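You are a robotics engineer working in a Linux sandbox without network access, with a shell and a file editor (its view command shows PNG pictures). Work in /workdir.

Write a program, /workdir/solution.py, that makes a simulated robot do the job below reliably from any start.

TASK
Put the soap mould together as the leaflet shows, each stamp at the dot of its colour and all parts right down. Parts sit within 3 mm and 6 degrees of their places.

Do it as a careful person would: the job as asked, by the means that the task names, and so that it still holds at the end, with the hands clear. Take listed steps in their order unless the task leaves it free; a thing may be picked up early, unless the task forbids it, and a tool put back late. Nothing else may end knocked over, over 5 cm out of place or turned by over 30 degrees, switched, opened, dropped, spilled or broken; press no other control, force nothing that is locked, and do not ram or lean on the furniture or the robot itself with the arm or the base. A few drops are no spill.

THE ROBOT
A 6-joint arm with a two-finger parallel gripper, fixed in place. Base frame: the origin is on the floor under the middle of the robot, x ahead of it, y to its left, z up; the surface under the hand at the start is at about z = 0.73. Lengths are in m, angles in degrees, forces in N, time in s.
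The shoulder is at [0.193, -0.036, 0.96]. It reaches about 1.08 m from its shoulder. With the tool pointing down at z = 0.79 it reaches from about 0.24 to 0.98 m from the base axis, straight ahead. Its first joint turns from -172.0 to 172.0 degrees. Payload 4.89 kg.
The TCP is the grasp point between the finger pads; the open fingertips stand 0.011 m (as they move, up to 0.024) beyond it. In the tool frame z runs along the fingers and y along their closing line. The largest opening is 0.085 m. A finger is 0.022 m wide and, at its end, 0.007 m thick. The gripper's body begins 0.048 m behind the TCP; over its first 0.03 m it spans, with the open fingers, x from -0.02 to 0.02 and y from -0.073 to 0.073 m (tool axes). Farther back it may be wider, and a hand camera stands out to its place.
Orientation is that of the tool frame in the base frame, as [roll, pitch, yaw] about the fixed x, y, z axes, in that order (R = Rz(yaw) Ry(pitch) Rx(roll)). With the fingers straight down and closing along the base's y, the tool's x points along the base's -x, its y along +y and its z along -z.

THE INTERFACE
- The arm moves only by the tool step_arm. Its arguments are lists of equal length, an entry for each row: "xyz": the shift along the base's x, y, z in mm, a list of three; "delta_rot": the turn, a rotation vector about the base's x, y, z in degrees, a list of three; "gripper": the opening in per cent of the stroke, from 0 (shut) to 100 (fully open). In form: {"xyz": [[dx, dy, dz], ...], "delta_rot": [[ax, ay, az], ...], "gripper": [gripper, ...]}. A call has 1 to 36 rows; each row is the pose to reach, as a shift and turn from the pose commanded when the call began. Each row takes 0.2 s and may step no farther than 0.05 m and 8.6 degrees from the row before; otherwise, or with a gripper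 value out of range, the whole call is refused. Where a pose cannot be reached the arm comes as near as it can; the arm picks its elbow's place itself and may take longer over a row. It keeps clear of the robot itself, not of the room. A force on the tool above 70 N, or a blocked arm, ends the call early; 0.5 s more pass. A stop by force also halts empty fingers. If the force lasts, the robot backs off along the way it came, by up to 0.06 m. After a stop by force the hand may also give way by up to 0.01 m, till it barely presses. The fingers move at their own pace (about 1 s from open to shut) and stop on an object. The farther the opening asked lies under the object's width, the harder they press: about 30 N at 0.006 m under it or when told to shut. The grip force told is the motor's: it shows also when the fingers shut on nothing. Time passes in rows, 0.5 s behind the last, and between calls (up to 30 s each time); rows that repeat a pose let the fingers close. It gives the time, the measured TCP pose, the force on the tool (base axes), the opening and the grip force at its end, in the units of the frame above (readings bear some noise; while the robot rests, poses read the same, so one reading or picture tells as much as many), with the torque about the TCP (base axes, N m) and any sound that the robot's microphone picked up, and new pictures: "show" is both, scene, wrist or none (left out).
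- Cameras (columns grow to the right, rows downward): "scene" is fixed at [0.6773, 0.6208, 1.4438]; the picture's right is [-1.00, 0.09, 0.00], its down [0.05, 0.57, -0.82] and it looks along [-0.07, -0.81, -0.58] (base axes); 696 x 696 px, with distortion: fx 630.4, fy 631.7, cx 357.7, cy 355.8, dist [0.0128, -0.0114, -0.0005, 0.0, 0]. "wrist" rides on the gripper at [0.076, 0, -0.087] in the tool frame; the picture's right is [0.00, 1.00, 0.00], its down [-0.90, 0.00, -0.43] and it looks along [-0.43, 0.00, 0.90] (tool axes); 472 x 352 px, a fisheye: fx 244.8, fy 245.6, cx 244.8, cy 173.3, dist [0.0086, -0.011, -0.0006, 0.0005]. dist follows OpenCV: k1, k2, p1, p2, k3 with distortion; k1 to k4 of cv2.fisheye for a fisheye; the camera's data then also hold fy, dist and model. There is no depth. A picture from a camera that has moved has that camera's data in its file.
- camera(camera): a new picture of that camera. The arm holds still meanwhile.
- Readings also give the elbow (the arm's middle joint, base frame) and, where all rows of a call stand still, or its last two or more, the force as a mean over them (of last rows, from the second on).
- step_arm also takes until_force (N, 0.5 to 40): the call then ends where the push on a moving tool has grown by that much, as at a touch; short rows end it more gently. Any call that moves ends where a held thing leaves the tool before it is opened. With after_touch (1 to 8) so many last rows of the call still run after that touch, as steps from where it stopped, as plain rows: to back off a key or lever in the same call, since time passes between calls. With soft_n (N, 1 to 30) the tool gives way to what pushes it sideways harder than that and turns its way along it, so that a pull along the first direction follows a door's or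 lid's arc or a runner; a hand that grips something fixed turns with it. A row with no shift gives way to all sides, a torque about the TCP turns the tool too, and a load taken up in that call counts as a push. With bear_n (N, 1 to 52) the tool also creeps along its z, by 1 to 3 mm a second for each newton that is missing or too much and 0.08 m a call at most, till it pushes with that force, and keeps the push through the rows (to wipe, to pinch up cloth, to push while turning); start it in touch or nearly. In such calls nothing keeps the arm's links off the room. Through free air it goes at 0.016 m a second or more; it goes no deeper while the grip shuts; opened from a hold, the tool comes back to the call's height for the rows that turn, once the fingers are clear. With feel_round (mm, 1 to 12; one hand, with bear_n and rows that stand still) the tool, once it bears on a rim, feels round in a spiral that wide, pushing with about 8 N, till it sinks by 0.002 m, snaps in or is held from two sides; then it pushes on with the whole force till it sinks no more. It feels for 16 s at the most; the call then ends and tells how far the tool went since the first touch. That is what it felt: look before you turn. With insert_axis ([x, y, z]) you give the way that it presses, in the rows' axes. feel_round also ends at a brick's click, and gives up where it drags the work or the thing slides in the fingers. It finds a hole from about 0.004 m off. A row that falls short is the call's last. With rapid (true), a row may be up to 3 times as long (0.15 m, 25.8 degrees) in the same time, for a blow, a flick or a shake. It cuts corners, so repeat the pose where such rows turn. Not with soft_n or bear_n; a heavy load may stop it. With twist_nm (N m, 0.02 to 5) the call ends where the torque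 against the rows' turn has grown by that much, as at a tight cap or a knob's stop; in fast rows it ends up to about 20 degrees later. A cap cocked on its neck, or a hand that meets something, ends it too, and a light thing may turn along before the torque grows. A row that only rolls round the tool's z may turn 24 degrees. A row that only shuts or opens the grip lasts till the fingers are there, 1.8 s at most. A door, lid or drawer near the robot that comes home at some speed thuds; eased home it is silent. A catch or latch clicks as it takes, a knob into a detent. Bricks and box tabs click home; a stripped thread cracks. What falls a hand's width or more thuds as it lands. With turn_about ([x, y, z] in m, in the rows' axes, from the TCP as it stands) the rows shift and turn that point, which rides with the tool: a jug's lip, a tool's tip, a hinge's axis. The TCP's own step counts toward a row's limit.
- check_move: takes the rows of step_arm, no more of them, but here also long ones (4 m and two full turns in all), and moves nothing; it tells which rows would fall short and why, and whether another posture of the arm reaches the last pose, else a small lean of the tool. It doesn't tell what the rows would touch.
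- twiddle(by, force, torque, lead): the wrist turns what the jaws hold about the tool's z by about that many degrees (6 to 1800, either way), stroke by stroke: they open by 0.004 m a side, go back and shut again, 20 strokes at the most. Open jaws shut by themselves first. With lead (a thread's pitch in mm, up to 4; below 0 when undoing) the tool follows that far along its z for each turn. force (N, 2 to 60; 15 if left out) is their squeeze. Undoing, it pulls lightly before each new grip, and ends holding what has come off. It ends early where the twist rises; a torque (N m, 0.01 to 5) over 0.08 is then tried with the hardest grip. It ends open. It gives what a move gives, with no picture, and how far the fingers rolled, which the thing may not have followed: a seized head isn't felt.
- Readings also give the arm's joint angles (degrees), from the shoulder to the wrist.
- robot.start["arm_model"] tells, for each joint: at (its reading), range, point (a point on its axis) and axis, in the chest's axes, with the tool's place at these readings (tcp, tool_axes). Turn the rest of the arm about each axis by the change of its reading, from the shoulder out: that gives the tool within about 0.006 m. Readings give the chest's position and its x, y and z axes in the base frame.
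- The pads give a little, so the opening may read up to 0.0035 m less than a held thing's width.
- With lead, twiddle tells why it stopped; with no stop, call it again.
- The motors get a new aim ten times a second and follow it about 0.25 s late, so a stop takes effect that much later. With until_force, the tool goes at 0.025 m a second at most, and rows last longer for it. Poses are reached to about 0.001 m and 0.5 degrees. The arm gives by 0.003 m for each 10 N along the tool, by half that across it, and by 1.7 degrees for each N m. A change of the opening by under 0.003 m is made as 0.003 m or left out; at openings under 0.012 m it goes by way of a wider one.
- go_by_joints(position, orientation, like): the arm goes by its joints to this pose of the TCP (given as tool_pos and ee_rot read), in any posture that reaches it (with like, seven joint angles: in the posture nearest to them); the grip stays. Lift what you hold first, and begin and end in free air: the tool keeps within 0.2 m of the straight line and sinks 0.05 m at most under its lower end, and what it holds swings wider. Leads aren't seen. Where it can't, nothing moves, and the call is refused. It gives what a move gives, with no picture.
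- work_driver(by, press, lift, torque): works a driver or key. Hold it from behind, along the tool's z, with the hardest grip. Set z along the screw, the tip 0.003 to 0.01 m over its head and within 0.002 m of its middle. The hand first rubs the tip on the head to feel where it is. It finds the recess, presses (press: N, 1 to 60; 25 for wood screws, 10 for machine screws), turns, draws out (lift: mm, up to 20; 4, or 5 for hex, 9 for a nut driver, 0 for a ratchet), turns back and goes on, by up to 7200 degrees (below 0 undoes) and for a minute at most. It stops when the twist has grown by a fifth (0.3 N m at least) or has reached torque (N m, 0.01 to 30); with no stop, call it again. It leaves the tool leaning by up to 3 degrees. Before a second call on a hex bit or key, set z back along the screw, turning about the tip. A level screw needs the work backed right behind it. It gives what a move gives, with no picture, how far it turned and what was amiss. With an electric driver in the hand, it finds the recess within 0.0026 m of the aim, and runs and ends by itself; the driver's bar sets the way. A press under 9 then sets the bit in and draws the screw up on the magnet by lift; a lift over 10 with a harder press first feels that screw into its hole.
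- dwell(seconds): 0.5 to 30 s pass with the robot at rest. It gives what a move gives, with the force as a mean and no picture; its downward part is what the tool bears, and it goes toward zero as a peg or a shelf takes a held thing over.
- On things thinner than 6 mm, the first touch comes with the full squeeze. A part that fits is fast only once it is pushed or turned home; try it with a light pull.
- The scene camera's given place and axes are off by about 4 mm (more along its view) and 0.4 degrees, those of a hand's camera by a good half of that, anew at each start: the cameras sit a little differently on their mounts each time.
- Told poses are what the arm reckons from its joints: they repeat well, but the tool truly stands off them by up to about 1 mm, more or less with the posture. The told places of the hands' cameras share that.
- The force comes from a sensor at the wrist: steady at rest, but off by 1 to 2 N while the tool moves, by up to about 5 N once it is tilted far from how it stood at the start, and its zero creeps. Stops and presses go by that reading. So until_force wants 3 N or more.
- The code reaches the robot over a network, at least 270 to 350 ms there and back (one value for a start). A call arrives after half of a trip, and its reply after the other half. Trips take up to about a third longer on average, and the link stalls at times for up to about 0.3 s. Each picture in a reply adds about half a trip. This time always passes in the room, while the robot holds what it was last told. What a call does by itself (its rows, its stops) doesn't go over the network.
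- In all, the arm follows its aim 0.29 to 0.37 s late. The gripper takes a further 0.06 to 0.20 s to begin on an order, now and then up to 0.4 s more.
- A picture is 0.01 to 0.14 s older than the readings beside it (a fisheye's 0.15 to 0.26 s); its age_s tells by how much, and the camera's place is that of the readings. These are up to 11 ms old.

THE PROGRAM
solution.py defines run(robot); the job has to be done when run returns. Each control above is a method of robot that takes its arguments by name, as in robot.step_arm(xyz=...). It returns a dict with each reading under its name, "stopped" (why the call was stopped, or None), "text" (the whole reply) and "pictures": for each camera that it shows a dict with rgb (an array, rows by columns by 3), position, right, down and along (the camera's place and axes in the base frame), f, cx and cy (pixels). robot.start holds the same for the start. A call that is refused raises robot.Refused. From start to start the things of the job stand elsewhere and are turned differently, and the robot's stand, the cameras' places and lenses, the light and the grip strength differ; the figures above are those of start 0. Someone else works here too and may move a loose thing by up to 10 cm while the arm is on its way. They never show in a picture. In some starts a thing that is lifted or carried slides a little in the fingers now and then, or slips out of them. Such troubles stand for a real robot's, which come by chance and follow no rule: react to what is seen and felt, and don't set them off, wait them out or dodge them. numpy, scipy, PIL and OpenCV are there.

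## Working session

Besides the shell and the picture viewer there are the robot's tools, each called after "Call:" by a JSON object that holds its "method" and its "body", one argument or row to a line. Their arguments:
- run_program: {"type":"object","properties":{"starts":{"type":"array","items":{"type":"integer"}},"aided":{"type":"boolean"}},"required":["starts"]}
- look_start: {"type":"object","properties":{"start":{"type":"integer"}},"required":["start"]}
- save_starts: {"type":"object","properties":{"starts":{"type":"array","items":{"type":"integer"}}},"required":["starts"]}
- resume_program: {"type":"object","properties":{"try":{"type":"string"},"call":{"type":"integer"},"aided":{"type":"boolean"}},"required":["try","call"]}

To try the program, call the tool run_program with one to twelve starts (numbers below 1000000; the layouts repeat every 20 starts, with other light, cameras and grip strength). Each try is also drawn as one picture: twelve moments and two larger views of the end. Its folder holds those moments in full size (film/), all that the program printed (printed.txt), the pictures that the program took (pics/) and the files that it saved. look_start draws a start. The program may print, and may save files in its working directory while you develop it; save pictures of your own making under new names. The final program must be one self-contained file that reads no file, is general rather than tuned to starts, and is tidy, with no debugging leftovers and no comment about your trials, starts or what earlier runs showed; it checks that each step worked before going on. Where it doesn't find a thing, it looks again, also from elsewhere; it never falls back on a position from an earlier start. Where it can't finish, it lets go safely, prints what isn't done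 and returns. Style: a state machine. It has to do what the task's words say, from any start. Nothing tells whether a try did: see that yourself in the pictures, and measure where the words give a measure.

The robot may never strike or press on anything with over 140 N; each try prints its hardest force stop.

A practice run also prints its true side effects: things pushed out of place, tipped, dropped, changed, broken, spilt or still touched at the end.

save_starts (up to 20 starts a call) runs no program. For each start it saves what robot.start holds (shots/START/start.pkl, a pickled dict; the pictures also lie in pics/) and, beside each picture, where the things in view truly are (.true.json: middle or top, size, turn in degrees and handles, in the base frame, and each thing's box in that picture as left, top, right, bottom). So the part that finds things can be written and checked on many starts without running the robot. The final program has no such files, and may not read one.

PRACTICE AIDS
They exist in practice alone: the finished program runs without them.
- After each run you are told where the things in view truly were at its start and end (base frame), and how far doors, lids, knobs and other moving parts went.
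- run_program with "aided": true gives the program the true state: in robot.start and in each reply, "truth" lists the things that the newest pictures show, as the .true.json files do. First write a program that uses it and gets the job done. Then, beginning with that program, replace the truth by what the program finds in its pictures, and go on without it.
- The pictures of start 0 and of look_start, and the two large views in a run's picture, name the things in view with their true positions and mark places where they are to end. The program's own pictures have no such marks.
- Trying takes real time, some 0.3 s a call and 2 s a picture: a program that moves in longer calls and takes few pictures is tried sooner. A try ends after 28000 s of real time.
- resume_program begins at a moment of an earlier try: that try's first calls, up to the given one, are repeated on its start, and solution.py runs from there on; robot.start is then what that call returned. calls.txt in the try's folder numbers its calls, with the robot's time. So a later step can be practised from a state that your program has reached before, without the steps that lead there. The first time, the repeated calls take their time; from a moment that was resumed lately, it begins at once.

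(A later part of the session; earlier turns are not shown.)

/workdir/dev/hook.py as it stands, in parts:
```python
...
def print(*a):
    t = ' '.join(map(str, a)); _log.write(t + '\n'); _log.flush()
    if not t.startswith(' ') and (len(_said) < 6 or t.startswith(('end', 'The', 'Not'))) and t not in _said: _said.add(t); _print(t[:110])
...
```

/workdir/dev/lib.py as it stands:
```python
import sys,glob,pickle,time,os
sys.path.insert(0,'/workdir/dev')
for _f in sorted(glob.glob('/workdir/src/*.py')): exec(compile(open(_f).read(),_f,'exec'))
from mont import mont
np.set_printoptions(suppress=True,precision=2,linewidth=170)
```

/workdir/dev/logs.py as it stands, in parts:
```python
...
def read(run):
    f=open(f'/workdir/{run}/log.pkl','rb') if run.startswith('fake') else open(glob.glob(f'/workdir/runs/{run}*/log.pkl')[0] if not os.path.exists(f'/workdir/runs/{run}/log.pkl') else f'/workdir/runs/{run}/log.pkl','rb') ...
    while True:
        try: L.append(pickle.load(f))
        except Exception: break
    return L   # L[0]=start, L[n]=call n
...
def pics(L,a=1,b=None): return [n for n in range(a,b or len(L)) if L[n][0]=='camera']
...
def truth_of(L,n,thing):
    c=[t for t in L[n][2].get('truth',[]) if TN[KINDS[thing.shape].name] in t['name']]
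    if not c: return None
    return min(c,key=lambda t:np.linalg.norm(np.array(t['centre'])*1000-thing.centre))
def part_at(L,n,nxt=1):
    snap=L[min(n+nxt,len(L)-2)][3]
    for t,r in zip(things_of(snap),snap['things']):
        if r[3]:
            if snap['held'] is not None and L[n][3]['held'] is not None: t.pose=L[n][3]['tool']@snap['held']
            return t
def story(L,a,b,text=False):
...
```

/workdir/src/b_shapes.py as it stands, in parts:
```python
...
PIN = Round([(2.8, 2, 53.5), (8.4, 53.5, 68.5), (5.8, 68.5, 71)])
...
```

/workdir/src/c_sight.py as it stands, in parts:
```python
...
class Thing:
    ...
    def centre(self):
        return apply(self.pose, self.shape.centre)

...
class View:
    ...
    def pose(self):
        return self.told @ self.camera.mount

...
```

```bash
cd /workdir; cat dev/hook.py dev/logs.py dev/fake.py dev/exp1.py dev/restore.py dev/build.py dev/st.sh dev/exp.sh dev/ed.py; ls runs
```

```text
import pickle, time, traceback
DEBUG = True
np.set_printoptions(suppress=True, precision=2, linewidth=170)
_print = print; _said = set()
_log = open('log.txt', 'w')
def print(*a):
    t = ' '.join(map(str, a)); _log.write(t + '\n'); _log.flush()
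    if not t.startswith(' ') and (len(_said) < 6 or t.startswith(('end', 'The', 'Not'))) and t not in _said: _said.add(t); _print(t[:110])
class Spy:
    def __init__(s, robot):
        s.r = robot; s.start = robot.start; s.Refused = robot.Refused; s.f = open('log.pkl', 'wb'); s.n = 0; s.tabled = False; s.pics = 0; s.clock = 0
        pickle.dump(robot.start, s.f)
    def __getattr__(s, name):
        def call(**k):
            o = getattr(s.r, name)(**k); s.n += 1; c = dict(o); s.clock = o.get('clock', s.clock); j = s.job
            if o.get('pictures'):
                s.pics += 1
                c['pictures'] = {n: dict(p, rgb=cv2.imencode('.png', p['rgb'])[1]) for n, p in o['pictures'].items()}
            if j.table and not s.tabled: s.tabled = True; pickle.dump(j.table.__dict__, open('table.pkl', 'wb'))
            snap = dict(things=[(KINDS[t.shape].name, t.colour, t.pose.copy(), t is j.part) for t in j.mould + j.boards + j.loose], held=j.held and j.held.pose.copy(),
                        mount=j.camera.mount, grey=j.camera.grey, state=s.state, tool=j.arm.tool, opening=j.arm.opening)
            pickle.dump((name, k, c, snap), s.f); s.f.flush()
            return o
        return call
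def run(robot):
    spy = Spy(robot); job = spy.job = Job(spy)
    def wrap(name):
        f = getattr(job, name)
        def g():
            spy.state = name
            if name == STOP: raise SystemExit
            print(' >', name, 'call', spy.n, 'pic', spy.pics, 't', round(spy.clock), 'cpu', round(time.process_time()), job.part.name if job.part else '')
            return f()
        g.__name__ = name; setattr(job, name, g)
    for name in STATES.split(): wrap(name)
    try: job.run()
    except SystemExit: pass
    except Exception: print(traceback.format_exc()[-150:]); _log.write(traceback.format_exc())
    print('end calls', spy.n, 'pics', spy.pics, 't', round(spy.clock), 'cpu', round(time.process_time()), 'loose', len(job.loose))
    pickle.dump(('end', {}, {}, dict(things=[(KINDS[t.shape].name, t.colour, t.pose.copy(), False) for t in job.mould + job.boards + job.loose])), spy.f); spy.f.close()
STATES = 'find_bed calibrate survey choose inspect pick lift carry set_down insert verify final_check recover give_up'
exec(open('/workdir/dev/lib.py').read())
BYNAME={k.name:s for s,k in KINDS.items()}
def read(run):
    f=open(f'/workdir/{run}/log.pkl','rb') if run.startswith('fake') else open(glob.glob(f'/workdir/runs/{run}*/log.pkl')[0] if not os.path.exists(f'/workdir/runs/{run}/log.pkl') else f'/workdir/runs/{run}/log.pkl','rb'); L=[]
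    while True:
        try: L.append(pickle.load(f))
        except Exception: break
    return L   # L[0]=start, L[n]=call n
def things_of(snap): return [Thing(BYNAME[n],c,P.copy()) for n,c,P,_ in snap['things']]
def camera_of(snap):
    c=Camera(); c.mount=snap['mount']; c.balance(snap['grey']); return c
def view_of(L,n,cam=None):
    name,k,o,snap=L[n]; p=dict(o['pictures']['wrist']); p['rgb']=cv2.imdecode(p['rgb'],1)
    return View(p,snap['tool'],snap['opening'],cam or camera_of(snap))
def pics(L,a=1,b=None): return [n for n in range(a,b or len(L)) if L[n][0]=='camera']
def draw(things,v,sc=2,im=None,col=(0,255,255)):
    if im is None: im=cv2.resize(v.rgb,None,fx=sc,fy=sc,interpolation=cv2.INTER_CUBIC)
    for t in things:
        e=t.shape.edges(apply(inverse(t.pose),v.pose[:3,3])); P=apply(t.pose,e[0])
        if not len(P): continue
        P=P[v.shows(apply(t.pose,e[0]+.3*e[2]),[o for o in things if o is not t])]
        for p in v.pixels(apply(inverse(v.pose),P)):
            q=np.round((p+.5)*sc-.5).astype(int); im[q[1],q[0]]=col
    return im
def scene(L,n):
    snap=L[n][3]; T=things_of(snap)
    if snap.get('held') is not None:
        for t,r in zip(T,snap['things']):
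            if r[3]: t.pose=snap['tool']@snap['held']
    return T
def show(L,ns,cols=2,sc=1.5,over=True,nxt=1,crop=None):
    ims=[]
    for n in ns:
        v=view_of(L,n); m=min(n+nxt,len(L)-2); T=things_of(L[m][3]); snap=L[m][3]
        if snap.get('held') is not None:
            for t,r in zip(T,snap['things']):
                if r[3]: t.pose=L[n][3]['tool']@snap['held']
        im=draw(T if over else [],v,sc)
        if crop: im=im[int(crop[1]*sc):int(crop[3]*sc),int(crop[0]*sc):int(crop[2]*sc)]
        ims.append(np.ascontiguousarray(im))
    mont(ims,cols,labels=ns)
def resid(thing,v,others,sc=3,reach=1.5,im=None):
    """green: borne out; red: not"""
    if im is None: im=cv2.resize(v.rgb,None,fx=sc,fy=sc,interpolation=cv2.INTER_CUBIC)
    m=v.match(thing,reach,others); P,off,w,ln=m.points,m.offsets,m.weights,m.lengths
    for p,o,ww,l in zip(v.pixels(apply(inverse(v.pose),P)),off,w,ln):
        q=np.round((p+.5)*sc-.5).astype(int); good=min(3*ww,1)*np.exp(-(o/.9)**2)
        cv2.circle(im,tuple(map(int,q)),1,(0,255,0) if good>.5 else (255,0,0) if ww>.15 else (0,0,255),-1)
    return im
def around(im,v,thing,sc,pad=12):
    p=v.pixels(apply(inverse(v.pose)@thing.pose,thing.shape.skin)); a=np.maximum(p.min(0)-pad,0)*sc; b=(p.max(0)+pad)*sc
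    return np.ascontiguousarray(im[int(a[1]):int(b[1]),int(a[0]):int(b[0])])
def tool_of(o): return pose(np.array(o['tool_pos'])*1000,Rotation.from_euler('xyz',o['ee_rot'],degrees=True).as_matrix())
def aims(L):
    """(n, aim before, rows, tool after) per step call; aim is rebuilt as the program does"""
    aim=tool_of(L[0]); out=[]
    for n in range(1,len(L)-1):
        name,k,o,s=L[n]
        if name!='step_arm': continue
        if s.get('aim') is not None: aim=s['aim']
        rows=[pose(aim[:3,3]+d,Rotation.from_rotvec(r,degrees=True).as_matrix()@aim[:3,:3]) for d,r in zip(k['xyz'],k['delta_rot'])]; T=tool_of(o)
        out.append((n,aim,rows,T)); d,a=gap_between(T,rows[-1]); aim=T if o['stopped'] or d>8 or a>4 else rows[-1]
    return out
TN={'stamp':'soap stamp','long wall':'long mould','short wall':'short mould','divider':'divider','yoke':'yoke','pin':'pin','mould bed':'bed'}
def truth_of(L,n,thing):
    c=[t for t in L[n][2].get('truth',[]) if TN[KINDS[thing.shape].name] in t['name']]
    if not c: return None
    return min(c,key=lambda t:np.linalg.norm(np.array(t['centre'])*1000-thing.centre))
def part_at(L,n,nxt=1):
    snap=L[min(n+nxt,len(L)-2)][3]
    for t,r in zip(things_of(snap),snap['things']):
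        if r[3]:
            if snap['held'] is not None and L[n][3]['held'] is not None: t.pose=L[n][3]['tool']@snap['held']
            return t
def story(L,a,b,text=False):
    for n in range(a,b):
        name,k,o,snap=L[n]
        if name=='camera':
            p=part_at(L,n); t=p and truth_of(L,n,p)
            if t: print(n,snap['state'][:4],'pic est',p.centre.round(1),'tilt',round(np.degrees(np.arccos(p.pose[2,2])),1),'yaw',round(heading(p.pose)),'| true-est',(np.array(t['centre'])*1000-p.centre).round(1),'tilt',t['tilt'],'yaw',t['yaw'])
        elif snap['state'] not in('survey',):
            opts={x:y for x,y in k.items() if x not in('xyz','delta_rot','gripper')}
            print(n,snap['state'][:4],len(k['xyz']),np.round(k['xyz'][-1],1),opts or '','->',(np.array(o['tool_pos'])*1000-snap['tool'][:3,3]).round(1),'F',o['ft_force'],'op',round(o['opening']*1000,1),(o['stopped'] or '')[:(300 if text else 25)], *([l for l in o['text'].splitlines() if not any(l.startswith(x) for x in ('clock','tool_pos','ee_rot','ft_force','moment','opening','gripper_f','joint','elbow','chest','stopped'))] if text else []))
"""Kinematic stand-in for the robot (dev only): python3 dev/fake.py LAYOUT [drop=N] [move=N] [stop=state]"""
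import sys,os,pickle,time
opt=dict(a.split('=') for a in sys.argv[2:]); L=int(sys.argv[1])
os.makedirs(f'/workdir/fake/{L}',exist_ok=True); os.chdir(f'/workdir/fake/{L}')
import glob
for f in sorted(glob.glob('/workdir/src/*.py'))+['/workdir/dev/hook.py']: exec(compile(open(f).read(),f,'exec'))
STOP=opt.get('stop','')
RGB=dict(bed=(140,100,75),wood=(170,125,80),board=(165,175,148),yellow=(235,200,70),green=(70,130,85),purple=(150,110,190),pink=(245,160,178),white=(215,208,192),red=(170,55,48))
BYNAME={k.name:s for s,k in KINDS.items()}
class Fake:
    class Refused(Exception): pass
    def __init__(s):
        s.start=pickle.load(open(f'/workdir/shots/{L}/start.pkl','rb')); s.a=Arm(s); s.tool=s.a.tool.copy(); s.op=85.; s.clock=0; s.held=None; s.lifts=0; s.rng=np.random.default_rng(int(opt.get('seed',1)))
        p=s.p=s.start['pictures']['wrist']; v=View(p,s.tool,85,Camera()); s.eye=inverse(s.tool)@v.pose
        u=(np.indices((472,352)).T-v.middle)/v.focus; d=np.linalg.norm(u,axis=-1); th=d.copy()
        for _ in range(5): th=d/np.polyval(v.bend,th**2)
        s.rays=np.dstack([unit(u)*np.sin(th)[...,None],np.cos(th)]); s.v=v
        s.things=[Thing(BYNAME[n],c,P) for n,c,P,_ in pickle.load(open('/workdir/dev/layouts.pkl','rb'))[L]]; s.frame=s.things[0].pose.copy()
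    def camera(s,camera):
        C=s.tool@s.eye; R=s.rays@C[:3,:3].T; o=C[:3,3]; t=(730-o[2])/np.minimum(R[...,2],-1e-3); q=apply(inverse(s.frame),o+R*t[...,None])
        im=np.where(((abs(q[...,0])<600)&(q[...,1]>-250)&(q[...,1]<260))[...,None],(125.,128,128),(215,205,188)); depth=t
        for th in s.things+[Thing(Shape(finger_boxes(s.op)[:4]),'k',s.tool)]:
            m=np.zeros(t.shape,'u1'); s.v.told=C; s.v.paint(m,th); rr,cc=np.nonzero(cv2.dilate(m,disc(4)))
            if not len(rr): continue
            e=apply(inverse(th.pose),o); d=R[rr,cc]@th.pose[:3,:3]; d[abs(d)<1e-9]=1e-9
            for k,b in enumerate(th.shape.solids if th.shape is PIN else th.shape.boxes):
                lo,hi=(b[0]-e)/d,(b[1]-e)/d; n=np.minimum(lo,hi); a=n.max(1); z=np.maximum(lo,hi).min(1); ax=n.argmax(1); N=np.eye(3)[ax]
                if th.shape is PIN:
                    A=(d[:,:2]**2).sum(1); B=d[:,:2]@e[:2]; D=B*B-A*(e[:2]@e[:2]-b[1,0]**2); sq=np.sqrt(abs(D)); t0=(-B-sq)/A
                    a=np.maximum(t0,n[:,2]); z=np.where(D>0,np.minimum((sq-B)/A,np.maximum(lo,hi)[:,2]),-1); N=np.where((t0>n[:,2])[:,None],(.7,.7,0),(0,0,1))
                ok=(a<z)&(a>0)&(a<depth[rr,cc]); P=e+d[ok]*a[ok,None]; col=np.tile(np.float32((200,205,215) if th.shape is PIN and k==0 else RGB.get(th.colour,(25,25,25))),(ok.sum(),1))
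                if th.shape is BED:
                    for x,c in zip(POCKETS,STAMP_COLOURS): col[np.hypot(P[:,0]-x,P[:,1]+55)<7]=RGB[c]
                    col[np.hypot(abs(P[:,0])-124,abs(P[:,1])-36)<3.5]*=.3; col[P[:,2]<17.1]*=.8
                if th.shape is LONG_WALL: col[np.hypot(abs(P[:,0])-124,P[:,1])<3.5]*=.3; col[(abs(P[:,2]-2.7)<.4)]*=.6
                Nw=abs(N[ok]@th.pose[:3,:3].T); im[rr[ok],cc[ok]]=col*(Nw@(.5,.62,1)/Nw.sum(1))[:,None]; depth[rr[ok],cc[ok]]=a[ok]
        im=cv2.GaussianBlur(im,(0,0),.8)+s.rng.normal(0,1,im.shape); s.clock+=.35
        return dict(pictures=dict(wrist=dict(s.p,rgb=im.clip(0,255).astype('u1'),position=o/1000,right=C[:3,0],down=C[:3,1],along=C[:3,2])))
    def rest(s,th,rot):
        oth=[t for t in s.things if t is not th]
        for k in range(300):
            c=th.centre+s.rng.normal(0,10+k/3,3); P=shift(*c)@turn('z',s.rng.uniform(0,360))@rot@shift(*-th.shape.centre); P=moved(P,UP*(860-lowest(P[None],th.shape.solids)[0]))
            while (g:=support_gap(th.at(P),oth))>.05: P=moved(P,-UP*g)
            z=lowest(P[None],th.shape.solids)[0]; q=apply(inverse(s.frame),c)
            if z<730.5 and abs(q[0])<560 and abs(q[1])<200: break
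        th.pose=P
    def step_arm(s,xyz,delta_rot,gripper,until_force=None,**k):
        until_force=until_force or k.get('bear_n'); T0=s.tool.copy(); stopped=None; assert 1<=len(xyz)<=36
        for d,r,g in zip(xyz,delta_rot,gripper):
            T=pose(T0[:3,3]+d,Rotation.from_rotvec(r,degrees=True).as_matrix()@T0[:3,:3]); ds,an=gap_between(T,s.tool)
            assert ds<=50 and an<=8.6,(ds,an)
            if not s.a.model.reaches(T): print('FAKE unreachable',T[:3,3])
            s.clock+=max(.2,ds/25 if until_force else 0)
            oth=[t for t in s.things if not(s.held and t is s.held[0])]
            for t in straight(s.tool,T,.5 if until_force else 10):
                if s.held and s.held[0].shape is PIN:
                    if (t@s.held[1])[2,3]<738.3 and t[2,3]<s.tool[2,3] and (t@s.held[1])[2,2]>.9: stopped='force'; break
                elif s.held:
                    gp=[support_gap(s.held[0].at(x@s.held[1]),oth) for x in (t,s.tool)]
                    if gp[0]<min(gp[1]-.01,-.4): stopped='force'; break
                if not s.held and Space(None,None,oth).gaps(t[None],hand_boxes(s.op))[0]<-1 and t[2,3]<s.tool[2,3]: stopped='force'; print('FAKE hand touch'); break
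                s.tool=t
                if s.held: s.held[0].pose=t@s.held[1]
            w=g*.85
            if s.held and w>s.op: s.held=None
            if not s.held and w<s.op:
                for th in oth:
                    P=apply(inverse(s.tool)@th.pose,np.vstack([th.shape.surface(th.shape.solids,0,2)[0]])); P=P[(abs(P[:,0])<11)&(P[:,2]<tip_reach(w+8))&(P[:,2]>-20)&(abs(P[:,1])<s.op/2)]
                    if len(P) and np.ptp(P[:,1])>w: s.op=16.8 if th.shape is PIN else np.ptp(P[:,1]); s.held=(th,inverse(s.tool)@th.pose); s.lifts+=1; s.t0=s.clock
            if not s.held: s.op=w
            if s.held and str(s.lifts) in opt.get('drop','').split(',') and s.clock>s.t0+5:
                th=s.held[0]; s.held=None; s.op=w; stopped='dropped'; R=[ON_Y] if th.shape is PIN else [ON_X] if th.shape is DIVIDER else [STAND,FLIPPED,ON_Y if th.shape is LONG_WALL else ON_X][:2 if th.shape is STAMP else 3]
                s.rest(th,R[s.rng.integers(len(R))]); print('FAKE drop',th.centre,th.pose[2,:3])
            if stopped: break
        s.clock+=.8
        return dict(stopped=stopped,clock=s.clock,tool_pos=s.tool[:3,3]/1000,ee_rot=Rotation.from_matrix(s.tool[:3,:3]).as_euler('xyz',degrees=True),ft_force=[0,0,0],moment=[0,0,0],opening=s.op/1000,gripper_force=0)
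run(Fake())
def run(robot):
    job = restore(robot, '012_start0', 320); arm = job.arm; R = job.robot
    out = open('log.txt', 'w')
    def say(*a): out.write(' '.join(map(str, a)) + '\n'); out.flush()
    seat = min((s for s in job.seats if s.shape is LONG_WALL), key=lambda s: s.misfit(job.load, job.bed)[0])
    def look():
        p = R.camera(camera='wrist')['pictures']['wrist']; v = View(p, arm.tool, arm.opening, job.camera); arm.tool = v.told @ inverse(job.eye); return v
    v = look(); trace = traced(job.load, v, ())
    def track():
        v = look(); t = Thing(trace, 'wood', job.load.pose); pads = arm.tool @ shift(z=18)
        align([t], [v], (), (8, 5, 3, 2, 1.5, 1.5), (3, .3, 3, .3, 3, .3), pads)
        d = to_twist(inverse(pads) @ t.pose @ inverse(job.load.pose) @ pads) * [1, 1, 1, 57, 57, 57]
        job.held.pose = inverse(arm.tool) @ t.pose
        tr = min((t for t in R.pic['truth'] if 'long' in t['name']), key=lambda t: np.linalg.norm(np.array(t['centre']) * 1000 - job.load.centre))
        return v, f'slid {d[[0, 2, 4]]} sh {edge_share(t, [v], ())[0]:.2f} true z {tr["foot_top_z"]}'
    def state(tag):
        tg = seat.nearest(job.load, job.bed); Rm = tg[:3, :3]
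        say('  ', tag, to_twist(inverse(tg) @ job.load.pose) * [1, 1, 1, 57, 57, 57], 'F', np.array(R.last['ft_force']) @ Rm, 'M', np.array(R.last['moment']) @ Rm, (arm.stopped or '')[:14], R.last['clock'])
    def at(x, y, z, yaw=0): return seat.nearest(job.load, job.bed) @ shift(x, y, z) @ turn('z', yaw) @ inverse(job.held.pose)
    def wiggle(r, yaw, turns):
        c = arm.tool; Rm = seat.nearest(job.load, job.bed)[:3, :3]; n = 8 * turns
        return np.array([moved(c @ turn('z', yaw * np.sin(a * .5)), Rm @ [r * np.sin(a), r * np.cos(a), 0] * min(1, (i + 1) / 4, (n - 1 - i) / 2)) for i, a in enumerate(np.arange(n) * np.pi / 4)])
    arm.go(at(0, -2, 16), step=3)
    for how, x, y in (('own', 0, 0), ('own', 0, -1.2), ('own', 1.2, 0), ('own', -1.2, 0), ('bear', 0, -1.2), ('bear', 1.2, 0), ('soft', 0, -1.2), ('soft', 1.2, 0), ('feel', 0, -1.2), ('feel', 1.2, 0)):
        say(how, x, y)
        arm.go(at(x, -2, 8), step=3, until_force=5); v, s = track(); job.follow_bed([v], [job.load], (5, 5, .001, .001, .001, 3))
        arm.go(at(x, y, 7), step=1); state('over')
        arm.go(at(x, y, -2), step=.8, until_force=4); state('touch'); say('     ', track()[1]); state('true')
        if how == 'own':
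            for k in range(2):
                arm._step(moved(wiggle(1.2, .4, 2), -UP * 1.7)); state('wig'); 
        if how == 'bear': arm._step(wiggle(1.2, .4, 3), bear_n=6); state('bear')
        if how == 'soft': arm._step(np.array([arm.tool] * 16), bear_n=6, soft_n=1.5); state('soft')
        if how == 'feel': arm.feel_in(2, 7); state('feel')
        say('     ', track()[1]); state('end')
        arm.go(moved(arm.tool, UP * 9), step=3); arm.go(at(0, -2, 16), step=3)
    arm.go(at(0, -2, 8), step=3, until_force=5); arm.go(at(0, 0, 7), step=1); arm.go(at(0, 0, -1), step=.8, until_force=4)
    for op in (12, 8, 4, 0.5, 30, 0, 30, 2, 30, 8):
        arm.set_jaws(op); say('jaws', op, R.last['opening'], R.last['gripper_force'])


import pickle, time, traceback
DEBUG = True
np.set_printoptions(suppress=True, precision=2, linewidth=170)
BYNAME = {k.name: s for s, k in KINDS.items()}
def read_log(run):
    f = open(f'/workdir/runs/{run}/log.pkl', 'rb'); L = []
    while True:
        try: L.append(pickle.load(f))
        except Exception: return L
def restore(robot, run, call):
    L = read_log(run); snap = L[call + 1][3]
    class R:
        start = L[0]; Refused = robot.Refused
        def step_arm(s, **k): s.last = robot.step_arm(**k); return s.last
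        def camera(s, **k): s.pic = robot.camera(**k); return s.pic
    job = Job(R()); job.arm._read([c for c in L[1:call + 1] if c[0] == 'step_arm'][-1][2])
    job.arm.jaws = [c for c in L[1:call + 1] if c[0] == 'step_arm'][-1][1]['gripper'][-1] * .85
    job.camera.mount = snap['mount']; job.camera.balance(snap['grey'])
    job.table = Table.__new__(Table); job.table.__dict__ = pickle.load(open(f'/workdir/runs/{run}/table.pkl', 'rb')); job.frame = job.table.frame
    T = [Thing(BYNAME[n], c, P) for n, c, P, _ in snap['things']]; job.bed = T[0]
    k = min(i for i, t in enumerate(T) if t.colour == 'board')
    job.boards = [t for t in T if t.colour == 'board']; job.loose = [t for t in T[k:] if t.colour != 'board']
    last = [t for t in L[-2][3]['things'] if t[0] == 'stamp']
    B = L[-2][3]['things'][0][2]
    job.seats = leaflet([t[1] for t in sorted(last, key=lambda t: (inverse(B) @ t[2])[0, 3])])
    for t in T[1:k]: min((s for s in job.seats if t.is_a(s.shape, s.colour)), key=lambda s: s.misfit(t, job.bed)[0]).part = t
    job.part = next((t for t, r in zip(T, snap['things']) if r[3]), None)
    if snap['held'] is not None: job.held = job.part.at(snap['held'])
    return job
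import glob,sys,re
s=''.join(open(f).read() for f in sorted(glob.glob('/workdir/src/*.py')))
if 'final' in sys.argv:
    s=''.join(l for l in s.splitlines(True) if not re.match(r'\s*if DEBUG\b',l)).replace('\n\nDEBUG = False\n','')
else:
    s+=open('/workdir/dev/hook.py').read()+'STOP = %r\n'%(sys.argv[1] if len(sys.argv)>1 else '')
compile(s,'solution.py','exec'); open('/workdir/solution.py','w').write(s); print(len(s.splitlines()),'lines')
#!/bin/bash
# compact view of a log: states on one line per part
grep -v '^    [a-z]' $1 | sed -E 's/(\.[0-9][0-9])[0-9]+/\1/g; s/-0\. /0 /g; s/-0\.\]/0]/g; s/\. / /g; s/\b0\./\./g' | awk '/^ > /{ if($2=="choose"){printf "\n"}; printf "[%s %s]", substr($2,1,4), $4; if($2=="inspect"){printf "%s %s",$11,substr($12,1,1)}; next} {sub(/^ +/,""); gsub(/ +/," "); printf " %s", $0}' | cut -c1-${2:-900}; echo
#!/bin/bash
cat /workdir/src/*.py /workdir/dev/restore.py /workdir/dev/$1 > /workdir/solution.py; python3 -m py_compile /workdir/solution.py
def sub(p,*pairs):
    s=open(p).read()
    for a,b in pairs:
        assert a in s,(p,a[:60]); s=s.replace(a,b)
    open(p,'w').write(s)
def between(p,a,b,new):
    s=open(p).read(); i=s.index(a); j=s.index(b,i) if b else len(s); open(p,'w').write(s[:i]+new+s[j:])
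002_start2
003_start2
004_start0
005_start12
005_start13
005_start15
005_start17
005_start18
005_start3
005_start6
005_start9
006_start0
007_start0
008_start0
008_start1
009_start0
010_start0
011_start0
011_start2
012_start0
012_start1
012_start4
012_start5
013_start0
```

```bash
cd /workdir; cut -c1-170 runs/013_start0/log.txt | grep -v true | grep -v over | head -70; tail -10 runs/013_start0/log.txt; grep -h "grip" runs/012_start*/log.txt | awk '{print $2,$3}' | sort | uniq -c | tr '\n' ';'
```

```text
own 0 0
   touch [-0.39 -0.4   1.27 -0.18  0.    0.12] F [ 0.77 -0.1   0.1 ] M [ 0.05  0.17 -0.01] stopped in row 682.5
   wig [-0.21  0.17 -0.5  -0.07 -0.21  0.09] F [ 0.6  -0.94 -1.4 ] M [ 0.06  0.14 -0.06]  687.3
   wig [-0.53 -0.39 -1.   -0.46 -0.41  0.29] F [ 1.06 -2.02  3.6 ] M [ 0.02  0.06 -0.13]  691.5
   end [-0.09 -0.14 -0.85 -0.32  0.15  0.05] F [ 1.06 -2.02  3.6 ] M [ 0.02  0.06 -0.13]  691.5
own 0 -1.2
   touch [ 0.27 -0.3   0.03  0.15 -0.02 -0.05] F [ 1.27 -0.19  1.2 ] M [0.1  0.15 0.02] stopped in row 702.9
   wig [-0.7  -1.11 -0.66 -0.14  0.73  0.14] F [0.45 0.69 0.2 ] M [ 0.16  0.07 -0.22]  707.6
   wig [-0.54 -1.04 -0.76 -0.14  0.63  0.14] F [0.36 0.2  3.2 ] M [ 0.12  0.07 -0.22]  711.9
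   end [ 0.27 -0.71 -0.41  0.01 -0.04 -0.08] F [0.36 0.2  3.2 ] M [ 0.12  0.07 -0.22]  711.9
own 1.2 0
   touch [ 0.74 -0.45  1.16  0.01  0.07  0.03] F [ 1.12 -0.46  0.5 ] M [0.11 0.21 0.  ] stopped in row 722.9
   wig [ 0.77 -0.25 -0.33 -0.26 -0.74  0.23] F [-1.75 -1.49 -1.4 ] M [ 0.04  0.27 -0.15]  727.7
   wig [ 0.78 -0.45 -0.73 -0.26 -0.84  0.33] F [-2.13 -2.26  3.4 ] M [ 0.09  0.11 -0.19]  731.9
   end [ 0.98 -0.25 -0.92 -0.16  0.2   0.04] F [-2.13 -2.26  3.4 ] M [ 0.09  0.11 -0.19]  731.9
own -1.2 0
   touch [-1.57 -0.06  3.56 -0.06 -0.18  0.04] F [ 0.77 -0.24  0.4 ] M [ 0.14  0.2  -0.01] stopped in row 743.5
   wig [-1.47 -0.56  1.84 -0.25  0.27  0.23] F [ 1.07  0.18 -0.1 ] M [ 0.05  0.08 -0.12]  748.3
   wig [-1.59 -0.11  1.03 -0.05  0.57  0.44] F [4.48 0.76 0.6 ] M [ 0.13  0.12 -0.16]  752.5
   end [-1.07  0.13  1.5   0.09  0.42  0.12] F [4.48 0.76 0.6 ] M [ 0.13  0.12 -0.16]  752.5
bear 0 -1.2
   touch [-0.52 -1.62  2.68  0.07  0.22 -0.09] F [ 0.48 -0.37  0.6 ] M [ 0.08  0.06 -0.02] stopped in row 763.5
   bear [ 0.22 -1.06 -1.33  0.39  0.17 -0.08] F [2.32 1.62 5.2 ] M [ 0.09  0.12 -0.11]  769.8
   end [ 0.89 -0.82  0.13  0.48 -0.5  -0.14] F [2.32 1.62 5.2 ] M [ 0.09  0.12 -0.11]  769.8
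bear 1.2 0
   touch [ 0.72  0.07  2.14 -0.07  0.17  0.04] F [ 1.2  -0.11  0.3 ] M [0.07 0.25 0.  ] stopped in row 780.8
   bear [ 1.36  0.42  2.24  0.06 -0.25 -0.33] F [ 1.07 -1.74  5.  ] M [ 0.1   0.15 -0.  ]  787.2
   end [ 1.97  0.61  2.62  0.22 -0.2  -0.05] F [ 1.07 -1.74  5.  ] M [ 0.1   0.15 -0.  ]  787.2
soft 0 -1.2
   touch [ 0.03 -0.33 -0.64  0.1   0.   -0.16] F [ 0.76 -0.52  0.3 ] M [ 0.09  0.12 -0.04] stopped in row 798.4
   soft [-0.02 -0.29 -0.71  0.09  0.06 -0.22] F [ 0.64 -1.72  5.5 ] M [ 0.05  0.13 -0.01]  803.1
   end [ 0.17 -0.35 -0.53  0.16 -0.   -0.24] F [ 0.64 -1.72  5.5 ] M [ 0.05  0.13 -0.01]  803.1
soft 1.2 0
   touch [ 0.35  0.01 -0.   -0.23  0.03 -0.22] F [ 0.05 -0.5   0.1 ] M [ 0.05  0.13 -0.04] stopped in row 814.6
   soft [ 0.35 -0.11 -0.84  0.29 -0.13 -0.24] F [ 0.37 -1.43  3.4 ] M [0.08 0.15 0.  ]  819.3
   end [ 0.6  -0.1  -0.51  0.38 -0.01 -0.29] F [ 0.37 -1.43  3.4 ] M [0.08 0.15 0.  ]  819.3
feel 0 -1.2
   touch [-0.27 -0.78  2.66 -0.01  0.04 -0.09] F [ 0.98 -0.18  0.8 ] M [0.05 0.15 0.01] stopped in row 830.2
   feel [ 0.13 -0.27 -2.7   0.08  0.58  0.41] F [-0.76  2.43  4.  ] M [ 0.17  0.14 -0.25]  848.4
   end [ 0.37 -0.25 -1.46  0.21  0.73  0.1 ] F [-0.76  2.43  4.  ] M [ 0.17  0.14 -0.25]  848.4
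feel 1.2 0
   touch [ 1.21  0.28  2.36 -0.13 -0.07  0.17] F [ 0.83 -0.45  0.3 ] M [ 0.1   0.22 -0.01] stopped in row 859.6
   feel [-0.56 -0.43 -3.27  0.13 -0.25 -1.22] F [1.81 1.28 6.9 ] M [0.11 0.13 0.27]  877.8
   end [ 0.01 -0.22 -0.67  0.3   0.17 -0.61] F [1.81 1.28 6.9 ] M [0.11 0.13 0.27]  877.8
jaws 12 0.016 20.4
jaws 8 0.016 19.7
jaws 4 0.016 20.5
jaws 0.5 0.016 20.5
jaws 30 0.0297 0.3
jaws 0 0.016 30.1
jaws 30 0.0297 0.2
jaws 2 0.016 29.3
jaws 30 0.0297 0.2
jaws 8 0.016 24.4
jaws 12 0.016 20.4
jaws 8 0.016 19.7
jaws 4 0.016 20.5
jaws 0.5 0.016 20.5
jaws 30 0.0297 0.3
jaws 0 0.016 30.1
jaws 30 0.0297 0.2
jaws 2 0.016 29.3
jaws 30 0.0297 0.2
jaws 8 0.016 24.4
      3 12.0 12.0;      3 16.0 15.9;      4 16.0 16.0;      6 16.0 16.1;      1 16.0 16.4;     12 16.8 16.8;      5 16.8 16.9;      2 16.8 17.1;      1 16.8 17.2;      1 16.8 17.3;      3 4.0 3.9;      1 42.0 42.0;      2 42.0 42.1;     11 54.0 54.0;      6 54.0 54.1;
```

```bash
cd /workdir; cat > /tmp/q.py <<'E'
exec(open('dev/logs.py').read())
L=read('012_start1')
k=0
for n in range(2,len(L)-2):
    if L[n][0]=='step_arm' and L[n-1][0]=='step_arm' and abs(L[n-1][2]['ft_force'][2])>3.5 and k<14:
        a,o=L[n][1],L[n][2]; k+=1
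        print(n,L[n][3]['state'],'Fbefore',L[n-1][2]['ft_force'][2],(L[n-1][2]['stopped'] or '')[:10],'ask',np.round(a['xyz'][-1],1),'got',(np.array(o['tool_pos'])*1000-L[n][3]['tool'][:3,3]).round(1),'F',o['ft_force'][2], 'g',round(a['gripper'][-1]))
E
python3 /tmp/q.py
```

```text
55 insert Fbefore 13.6  ask [0. 0. 0.] got [-0.8 -0.3 -4.2] F 7.2 g 40
56 insert Fbefore 7.2  ask [0. 0. 0.] got [0. 0. 0.] F 0.2 g 56
85 insert Fbefore 5.8  ask [0. 0. 0.] got [0.1 0.  0. ] F 0.8 g 71
114 insert Fbefore 4.5  ask [0. 0. 0.] got [-0.1  0.1  0. ] F 0.0 g 71
174 insert Fbefore 4.6  ask [0. 0. 0.] got [ 1.1  1.2 -0.9] F 0.3 g 54
203 insert Fbefore 4.8  ask [0. 0. 0.] got [0. 0. 0.] F 0.2 g 26
231 insert Fbefore 11.2  ask [0. 0. 0.] got [ 0.5  0.5 -4. ] F 1.5 g 9
364 recover Fbefore 7.7  ask [ 0.   0.  37.3] got [-0.5  1.4 32.6] F -1.1 g 10
420 recover Fbefore 7.6  ask [-0.   0.  39.4] got [ 0.   0.2 34.7] F -0.1 g 10
562 insert Fbefore 3.8  ask [0. 0. 0.] got [-0.1  0.1 -0.1] F -0.6 g 27
714 insert Fbefore 3.6  ask [0. 0. 0.] got [-0.1 -0.2 -2. ] F -0.1 g 21
769 insert Fbefore 6.1  ask [0. 0. 0.] got [0. 0. 0.] F 0.0 g 12
```

```bash
cd /workdir; cut -c1-170 runs/013_start0/log.txt | sed -n '28,75p' | cut -c1-120; cat > /tmp/q.py <<'E'
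exec(open('dev/logs.py').read())
L=read('012_start1')
story(L,360,368,True); story(L,53,59,True)
E
python3 /tmp/q.py | cut -c1-420
```

```text
own -1.2 0
   over [-2.03  0.45  7.06  0.33  0.03  0.06] F [ 0.55 -0.59 -0.9 ] M [ 0.11  0.1  -0.  ]  740.9
   touch [-1.57 -0.06  3.56 -0.06 -0.18  0.04] F [ 0.77 -0.24  0.4 ] M [ 0.14  0.2  -0.01] stopped in row 743.5
      slid [-0.03 -0.17  0.65] sh 0.89 true z [0.75, 0.797]
   true [-1.39  0.11  3.4   0.05  0.37  0.08] F [ 0.77 -0.24  0.4 ] M [ 0.14  0.2  -0.01] stopped in row 743.5
   wig [-1.47 -0.56  1.84 -0.25  0.27  0.23] F [ 1.07  0.18 -0.1 ] M [ 0.05  0.08 -0.12]  748.3
   wig [-1.59 -0.11  1.03 -0.05  0.57  0.44] F [4.48 0.76 0.6 ] M [ 0.13  0.12 -0.16]  752.5
      slid [-0.08 -0.15 -0.06] sh 0.87 true z [0.747, 0.795]
   end [-1.07  0.13  1.5   0.09  0.42  0.12] F [4.48 0.76 0.6 ] M [ 0.13  0.12 -0.16]  752.5
bear 0 -1.2
   over [-0.36 -1.59  7.28 -0.13  0.12 -0.4 ] F [ 0.49 -0.23 -1.1 ] M [0.05 0.1  0.  ]  760.6
   touch [-0.52 -1.62  2.68  0.07  0.22 -0.09] F [ 0.48 -0.37  0.6 ] M [ 0.08  0.06 -0.02] stopped in row 763.5
      slid [ 0.05  0.21 -0.16] sh 0.88 true z [0.75, 0.795]
   true [-0.13 -1.38  2.4   0.22  0.01 -0.02] F [ 0.48 -0.37  0.6 ] M [ 0.08  0.06 -0.02] stopped in row 763.5
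   bear [ 0.22 -1.06 -1.33  0.39  0.17 -0.08] F [2.32 1.62 5.2 ] M [ 0.09  0.12 -0.11]  769.8
      slid [-0.01 -1.28 -0.55] sh 0.86 true z [0.747, 0.792]
   end [ 0.89 -0.82  0.13  0.48 -0.5  -0.14] F [2.32 1.62 5.2 ] M [ 0.09  0.12 -0.11]  769.8
bear 1.2 0
   over [ 0.16 -0.25  6.84  0.03  0.47  0.14] F [ 0.55 -0.44 -1.1 ] M [ 0.08  0.09 -0.01]  777.9
   touch [ 0.72  0.07  2.14 -0.07  0.17  0.04] F [ 1.2  -0.11  0.3 ] M [0.07 0.25 0.  ] stopped in row 780.8
      slid [-0.   -0.29 -0.01] sh 0.90 true z [0.75, 0.795]
   true [1.42 0.08 2.51 0.05 0.03 0.1 ] F [ 1.2  -0.11  0.3 ] M [0.07 0.25 0.  ] stopped in row 780.8
   bear [ 1.36  0.42  2.24  0.06 -0.25 -0.33] F [ 1.07 -1.74  5.  ] M [ 0.1   0.15 -0.  ]  787.2
      slid [-0.06 -0.44  0.09] sh 0.88 true z [0.75, 0.795]
   end [ 1.97  0.61  2.62  0.22 -0.2  -0.05] F [ 1.07 -1.74  5.  ] M [ 0.1   0.15 -0.  ]  787.2
soft 0 -1.2
   over [-0.24 -2.03  6.16 -0.    0.   -0.16] F [ 0.76 -0.52 -1.1 ] M [ 0.1   0.12 -0.  ]  795.1
   touch [ 0.03 -0.33 -0.64  0.1   0.   -0.16] F [ 0.76 -0.52  0.3 ] M [ 0.09  0.12 -0.04] stopped in row 798.4
      slid [0.03 0.06 0.06] sh 0.90 true z [0.747, 0.792]
   true [ 0.19 -0.38 -0.53  0.16 -0.02 -0.26] F [ 0.76 -0.52  0.3 ] M [ 0.09  0.12 -0.04] stopped in row 798.4
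   soft [-0.02 -0.29 -0.71  0.09  0.06 -0.22] F [ 0.64 -1.72  5.5 ] M [ 0.05  0.13 -0.01]  803.1
      slid [0.02 0.   0.02] sh 0.88 true z [0.747, 0.792]
   end [ 0.17 -0.35 -0.53  0.16 -0.   -0.24] F [ 0.64 -1.72  5.5 ] M [ 0.05  0.13 -0.01]  803.1
soft 1.2 0
   over [ 0.47 -0.69  6.7  -0.23  0.02  0.38] F [ 0.76 -0.38 -0.7 ] M [0.06 0.13 0.01]  811.2
   touch [ 0.35  0.01 -0.   -0.23  0.03 -0.22] F [ 0.05 -0.5   0.1 ] M [ 0.05  0.13 -0.04] stopped in row 814.6
      slid [0.19 0.64 0.15] sh 0.90 true z [0.747, 0.792]
   true [ 0.39 -0.05 -0.5  -0.13  0.07 -0.26] F [ 0.05 -0.5   0.1 ] M [ 0.05  0.13 -0.04] stopped in row 814.6
   soft [ 0.35 -0.11 -0.84  0.29 -0.13 -0.24] F [ 0.37 -1.43  3.4 ] M [0.08 0.15 0.  ]  819.3
      slid [ 0.05 -0.19  0.2 ] sh 0.89 true z [0.747, 0.792]
   end [ 0.6  -0.1  -0.51  0.38 -0.01 -0.29] F [ 0.37 -1.43  3.4 ] M [0.08 0.15 0.  ]  819.3
feel 0 -1.2
   over [-0.79 -1.4   6.86 -0.01  0.04 -0.09] F [ 0.69 -0.59 -1.  ] M [0.1  0.14 0.01]  827.4
   touch [-0.27 -0.78  2.66 -0.01  0.04 -0.09] F [ 0.98 -0.18  0.8 ] M [0.05 0.15 0.01] stopped in row 830.2
      slid [ 0.12  0.25 -0.05] sh 0.88 true z [0.75, 0.795]
   true [-0.01 -0.87  2.57  0.08 -0.12 -0.12] F [ 0.98 -0.18  0.8 ] M [0.05 0.15 0.01] stopped in row 830.2
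   feel [ 0.13 -0.27 -2.7   0.08  0.58  0.41] F [-0.76  2.43  4.  ] M [ 0.17  0.14 -0.25]  848.4
      slid [ 0.05 -1.09  0.2 ] sh 0.83 true z [0.747, 0.792]
360 inse pic est [ 813.1 -297.9  835.1] tilt 0.4 yaw -105 | true-est [-51.1  50.9 -62.1] tilt 0 yaw -105.0
361 inse 1 [-0.2 -0.3 -2.6] {'until_force': 6.0} -> [ 0.4 -0.2 -1.8] F [-0.4, 0.4, -0.3] op 16.8 
362 inse 21 [ -0.6  -0.1 -60.8] {'until_force': 14.0} -> [ 0.2 -0.3 -5.6] F [-0.1, -0.1, 0.6] op 16.8 stopped in row 6: the force on the tool changed by as much as was asked; the commanded pose now lies on the row's line, as far along as the tool got
363 inse 3 [0. 0. 0.] {'bear_n': 14.0, 'feel_round': 3, 'insert_axis': [0, 0, -1]} -> [ 1.   1.8 -2.4] F [-1.9, -1.1, 7.7] op 16.8  mean force: [-1.01, -0.14, 7.4] the tool went since the first touch: [0.0009, 0.002, -0.0024]
364 reco 2 [ 0.   0.  37.3]  -> [-0.5  1.4 32.6] F [-0.3, 0.4, -1.1] op 16.8 
365 carr pic est [ 814.1 -294.8  860.7] tilt 1.3 yaw -105 | true-est [-52.1  47.8 -87.7] tilt 0 yaw -105.0
366 reco 1 [0.  0.  1.8]  -> [0.1 0.  2.3] F [-0.4, -0.1, -1.1] op 16.8 
53 inse 1 [ 0.1  0.1 -3.2] {'until_force': 6.0} -> [ 0.2  0.1 -3.5] F [-0.2, 0.0, 0.1] op 42.1 
54 inse 4 [ -0.1   0.  -11.2] {'until_force': 14.0} -> [ 0.8 -0.7 -4.9] F [-1.6, 0.5, 13.6] op 42.1 
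55 inse 3 [0. 0. 0.] {'bear_n': 14.0, 'feel_round': 3, 'insert_axis': [0, 0, -1]} -> [-0.8 -0.3 -4.2] F [3.9, 5.1, 7.2] op 42.1  mean force: [-1.66, 0.16, 7.25] the tool went since the first touch: [-0.0007, -0.0005, -0.004]
56 inse 2 [0. 0. 0.]  -> [0. 0. 0.] F [-0.7, -0.5, 0.2] op 48.1  mean force: [-0.48, -0.32, 0.47]
57 inse 4 [ 0.5  0.4 45. ]  -> [-2.6 -1.8 42.3] F [-0.7, -0.3, -0.8] op 48.1 
58 veri pic est [ 650.  -412.8  753.4] tilt 2.1 yaw 44 | true-est [-3.   2.8  0.6] tilt 0 yaw 44.0
```

```bash
cd /workdir; cat > /tmp/q.py <<'E'
exec(open('dev/logs.py').read())
for r in ('012_start0','012_start1','012_start4','012_start5'):
    L=read(r)
    for n in pics(L):
        if L[n][3]['state']!='inspect': continue
        p=part_at(L,n)
        if p is None or p.shape is not PIN: continue
        t=truth_of(L,n,p)
        if t and t['tilt']>20: print(r,n,p.centre.round(),p.pose[:3,2].round(2),{k:v for k,v in t.items() if k in('centre','tilt','yaw','size','up','axis')})
    del L
print(t)
E
python3 /tmp/q.py | cut -c1-420
```

```text
012_start1 518 [ 410. -374.  741.] [-0.65  0.75 -0.07] {'centre': [0.407, -0.378, 0.736], 'size': [0.017, 0.017, 0.071], 'yaw': 16.0, 'tilt': 84}
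012_start1 520 [ 409. -375.  738.] [-0.6   0.8   0.03] {'centre': [0.407, -0.378, 0.736], 'size': [0.017, 0.017, 0.071], 'yaw': 16.0, 'tilt': 84}
012_start1 542 [ 551. -259.  738.] [-0.74 -0.67 -0.  ] {'centre': [0.553, -0.257, 0.736], 'size': [0.017, 0.017, 0.071], 'yaw': 106.0, 'tilt': 84}
012_start1 544 [ 552. -258.  738.] [-0.74 -0.67  0.05] {'centre': [0.553, -0.257, 0.736], 'size': [0.017, 0.017, 0.071], 'yaw': 106.0, 'tilt': 84}
012_start4 495 [861. -92. 746.] [0.74 0.65 0.17] {'centre': [0.86, -0.09, 0.748], 'size': [0.017, 0.017, 0.071], 'yaw': -41.0, 'tilt': 84}
012_start4 520 [861. -92. 746.] [0.77 0.62 0.13] {'centre': [0.86, -0.09, 0.748], 'size': [0.017, 0.017, 0.071], 'yaw': -41.0, 'tilt': 84}
012_start4 544 [862. -92. 747.] [0.77 0.63 0.1 ] {'centre': [0.86, -0.09, 0.748], 'size': [0.017, 0.017, 0.071], 'yaw': -41.0, 'tilt': 84}
012_start4 546 [862. -90. 747.] [0.73 0.66 0.16] {'centre': [0.86, -0.09, 0.748], 'size': [0.017, 0.017, 0.071], 'yaw': -41.0, 'tilt': 84}
012_start4 592 [ 324. -563.  769.] [ 0.1  -0.53 -0.84] {'centre': [0.341, -0.598, 0.748], 'size': [0.017, 0.017, 0.071], 'yaw': -146.0, 'tilt': 84}
012_start4 616 [ 335. -558.  765.] [-0.43 -0.71 -0.56] {'centre': [0.341, -0.598, 0.748], 'size': [0.017, 0.017, 0.071], 'yaw': -146.0, 'tilt': 84}
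012_start4 618 [ 338. -557.  766.] [-0.34 -0.72 -0.61] {'centre': [0.341, -0.598, 0.748], 'size': [0.017, 0.017, 0.071], 'yaw': -146.0, 'tilt': 84}
012_start4 641 [ 333. -559.  767.] [-0.34 -0.7  -0.63] {'centre': [0.341, -0.598, 0.748], 'size': [0.017, 0.017, 0.071], 'yaw': -146.0, 'tilt': 84}
012_start4 717 [ 306. -588.  743.] [0.79 0.51 0.33] {'centre': [0.341, -0.598, 0.748], 'size': [0.017, 0.017, 0.071], 'yaw': -146.0, 'tilt': 84}
012_start4 741 [ 339. -597.  748.] [-0.5   0.86  0.1 ] {'centre': [0.341, -0.598, 0.748], 'size': [0.017, 0.017, 0.071], 'yaw': -146.0, 'tilt': 84}
012_start4 743 [ 340. -597.  746.] [-0.49  0.86  0.15] {'centre': [0.341, -0.598, 0.748], 'size': [0.017, 0.017, 0.071], 'yaw': -146.0, 'tilt': 84}
012_start4 787 [ 451. -625.  746.] [-0.48  0.54  0.69] {'centre': [0.453, -0.633, 0.762], 'size': [0.017, 0.017, 0.071], 'yaw': 39.0, 'tilt': 84}
012_start4 851 [ 450. -631.  758.] [-0.48  0.83  0.29] {'centre': [0.453, -0.633, 0.762], 'size': [0.017, 0.017, 0.071], 'yaw': 39.0, 'tilt': 84}
012_start4 875 [ 450. -633.  758.] [-0.48  0.84  0.27] {'centre': [0.453, -0.633, 0.762], 'size': [0.017, 0.017, 0.071], 'yaw': 39.0, 'tilt': 84}
012_start4 899 [ 451. -632.  758.] [-0.48  0.85  0.22] {'centre': [0.453, -0.633, 0.762], 'size': [0.017, 0.017, 0.071], 'yaw': 39.0, 'tilt': 84}
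012_start4 923 [ 450. -633.  759.] [-0.47  0.86  0.21] {'centre': [0.453, -0.633, 0.762], 'size': [0.017, 0.017, 0.071], 'yaw': 39.0, 'tilt': 84}
012_start4 987 [ 451. -630.  756.] [-0.53  0.77  0.36] {'centre': [0.453, -0.633, 0.762], 'size': [0.017, 0.017, 0.071], 'yaw': 39.0, 'tilt': 84}
012_start4 989 [ 451. -630.  756.] [-0.53  0.77  0.36] {'centre': [0.453, -0.633, 0.762], 'size': [0.017, 0.017, 0.071], 'yaw': 39.0, 'tilt': 84}
{'name': 'red locking pin', 'centre': [0.613, -0.653, 0.777], 'size': [0.017, 0.017, 0.071], 'yaw': -135.0, 'tilt': 0, 'foot_top_z': [0.742, 0.813]}
```

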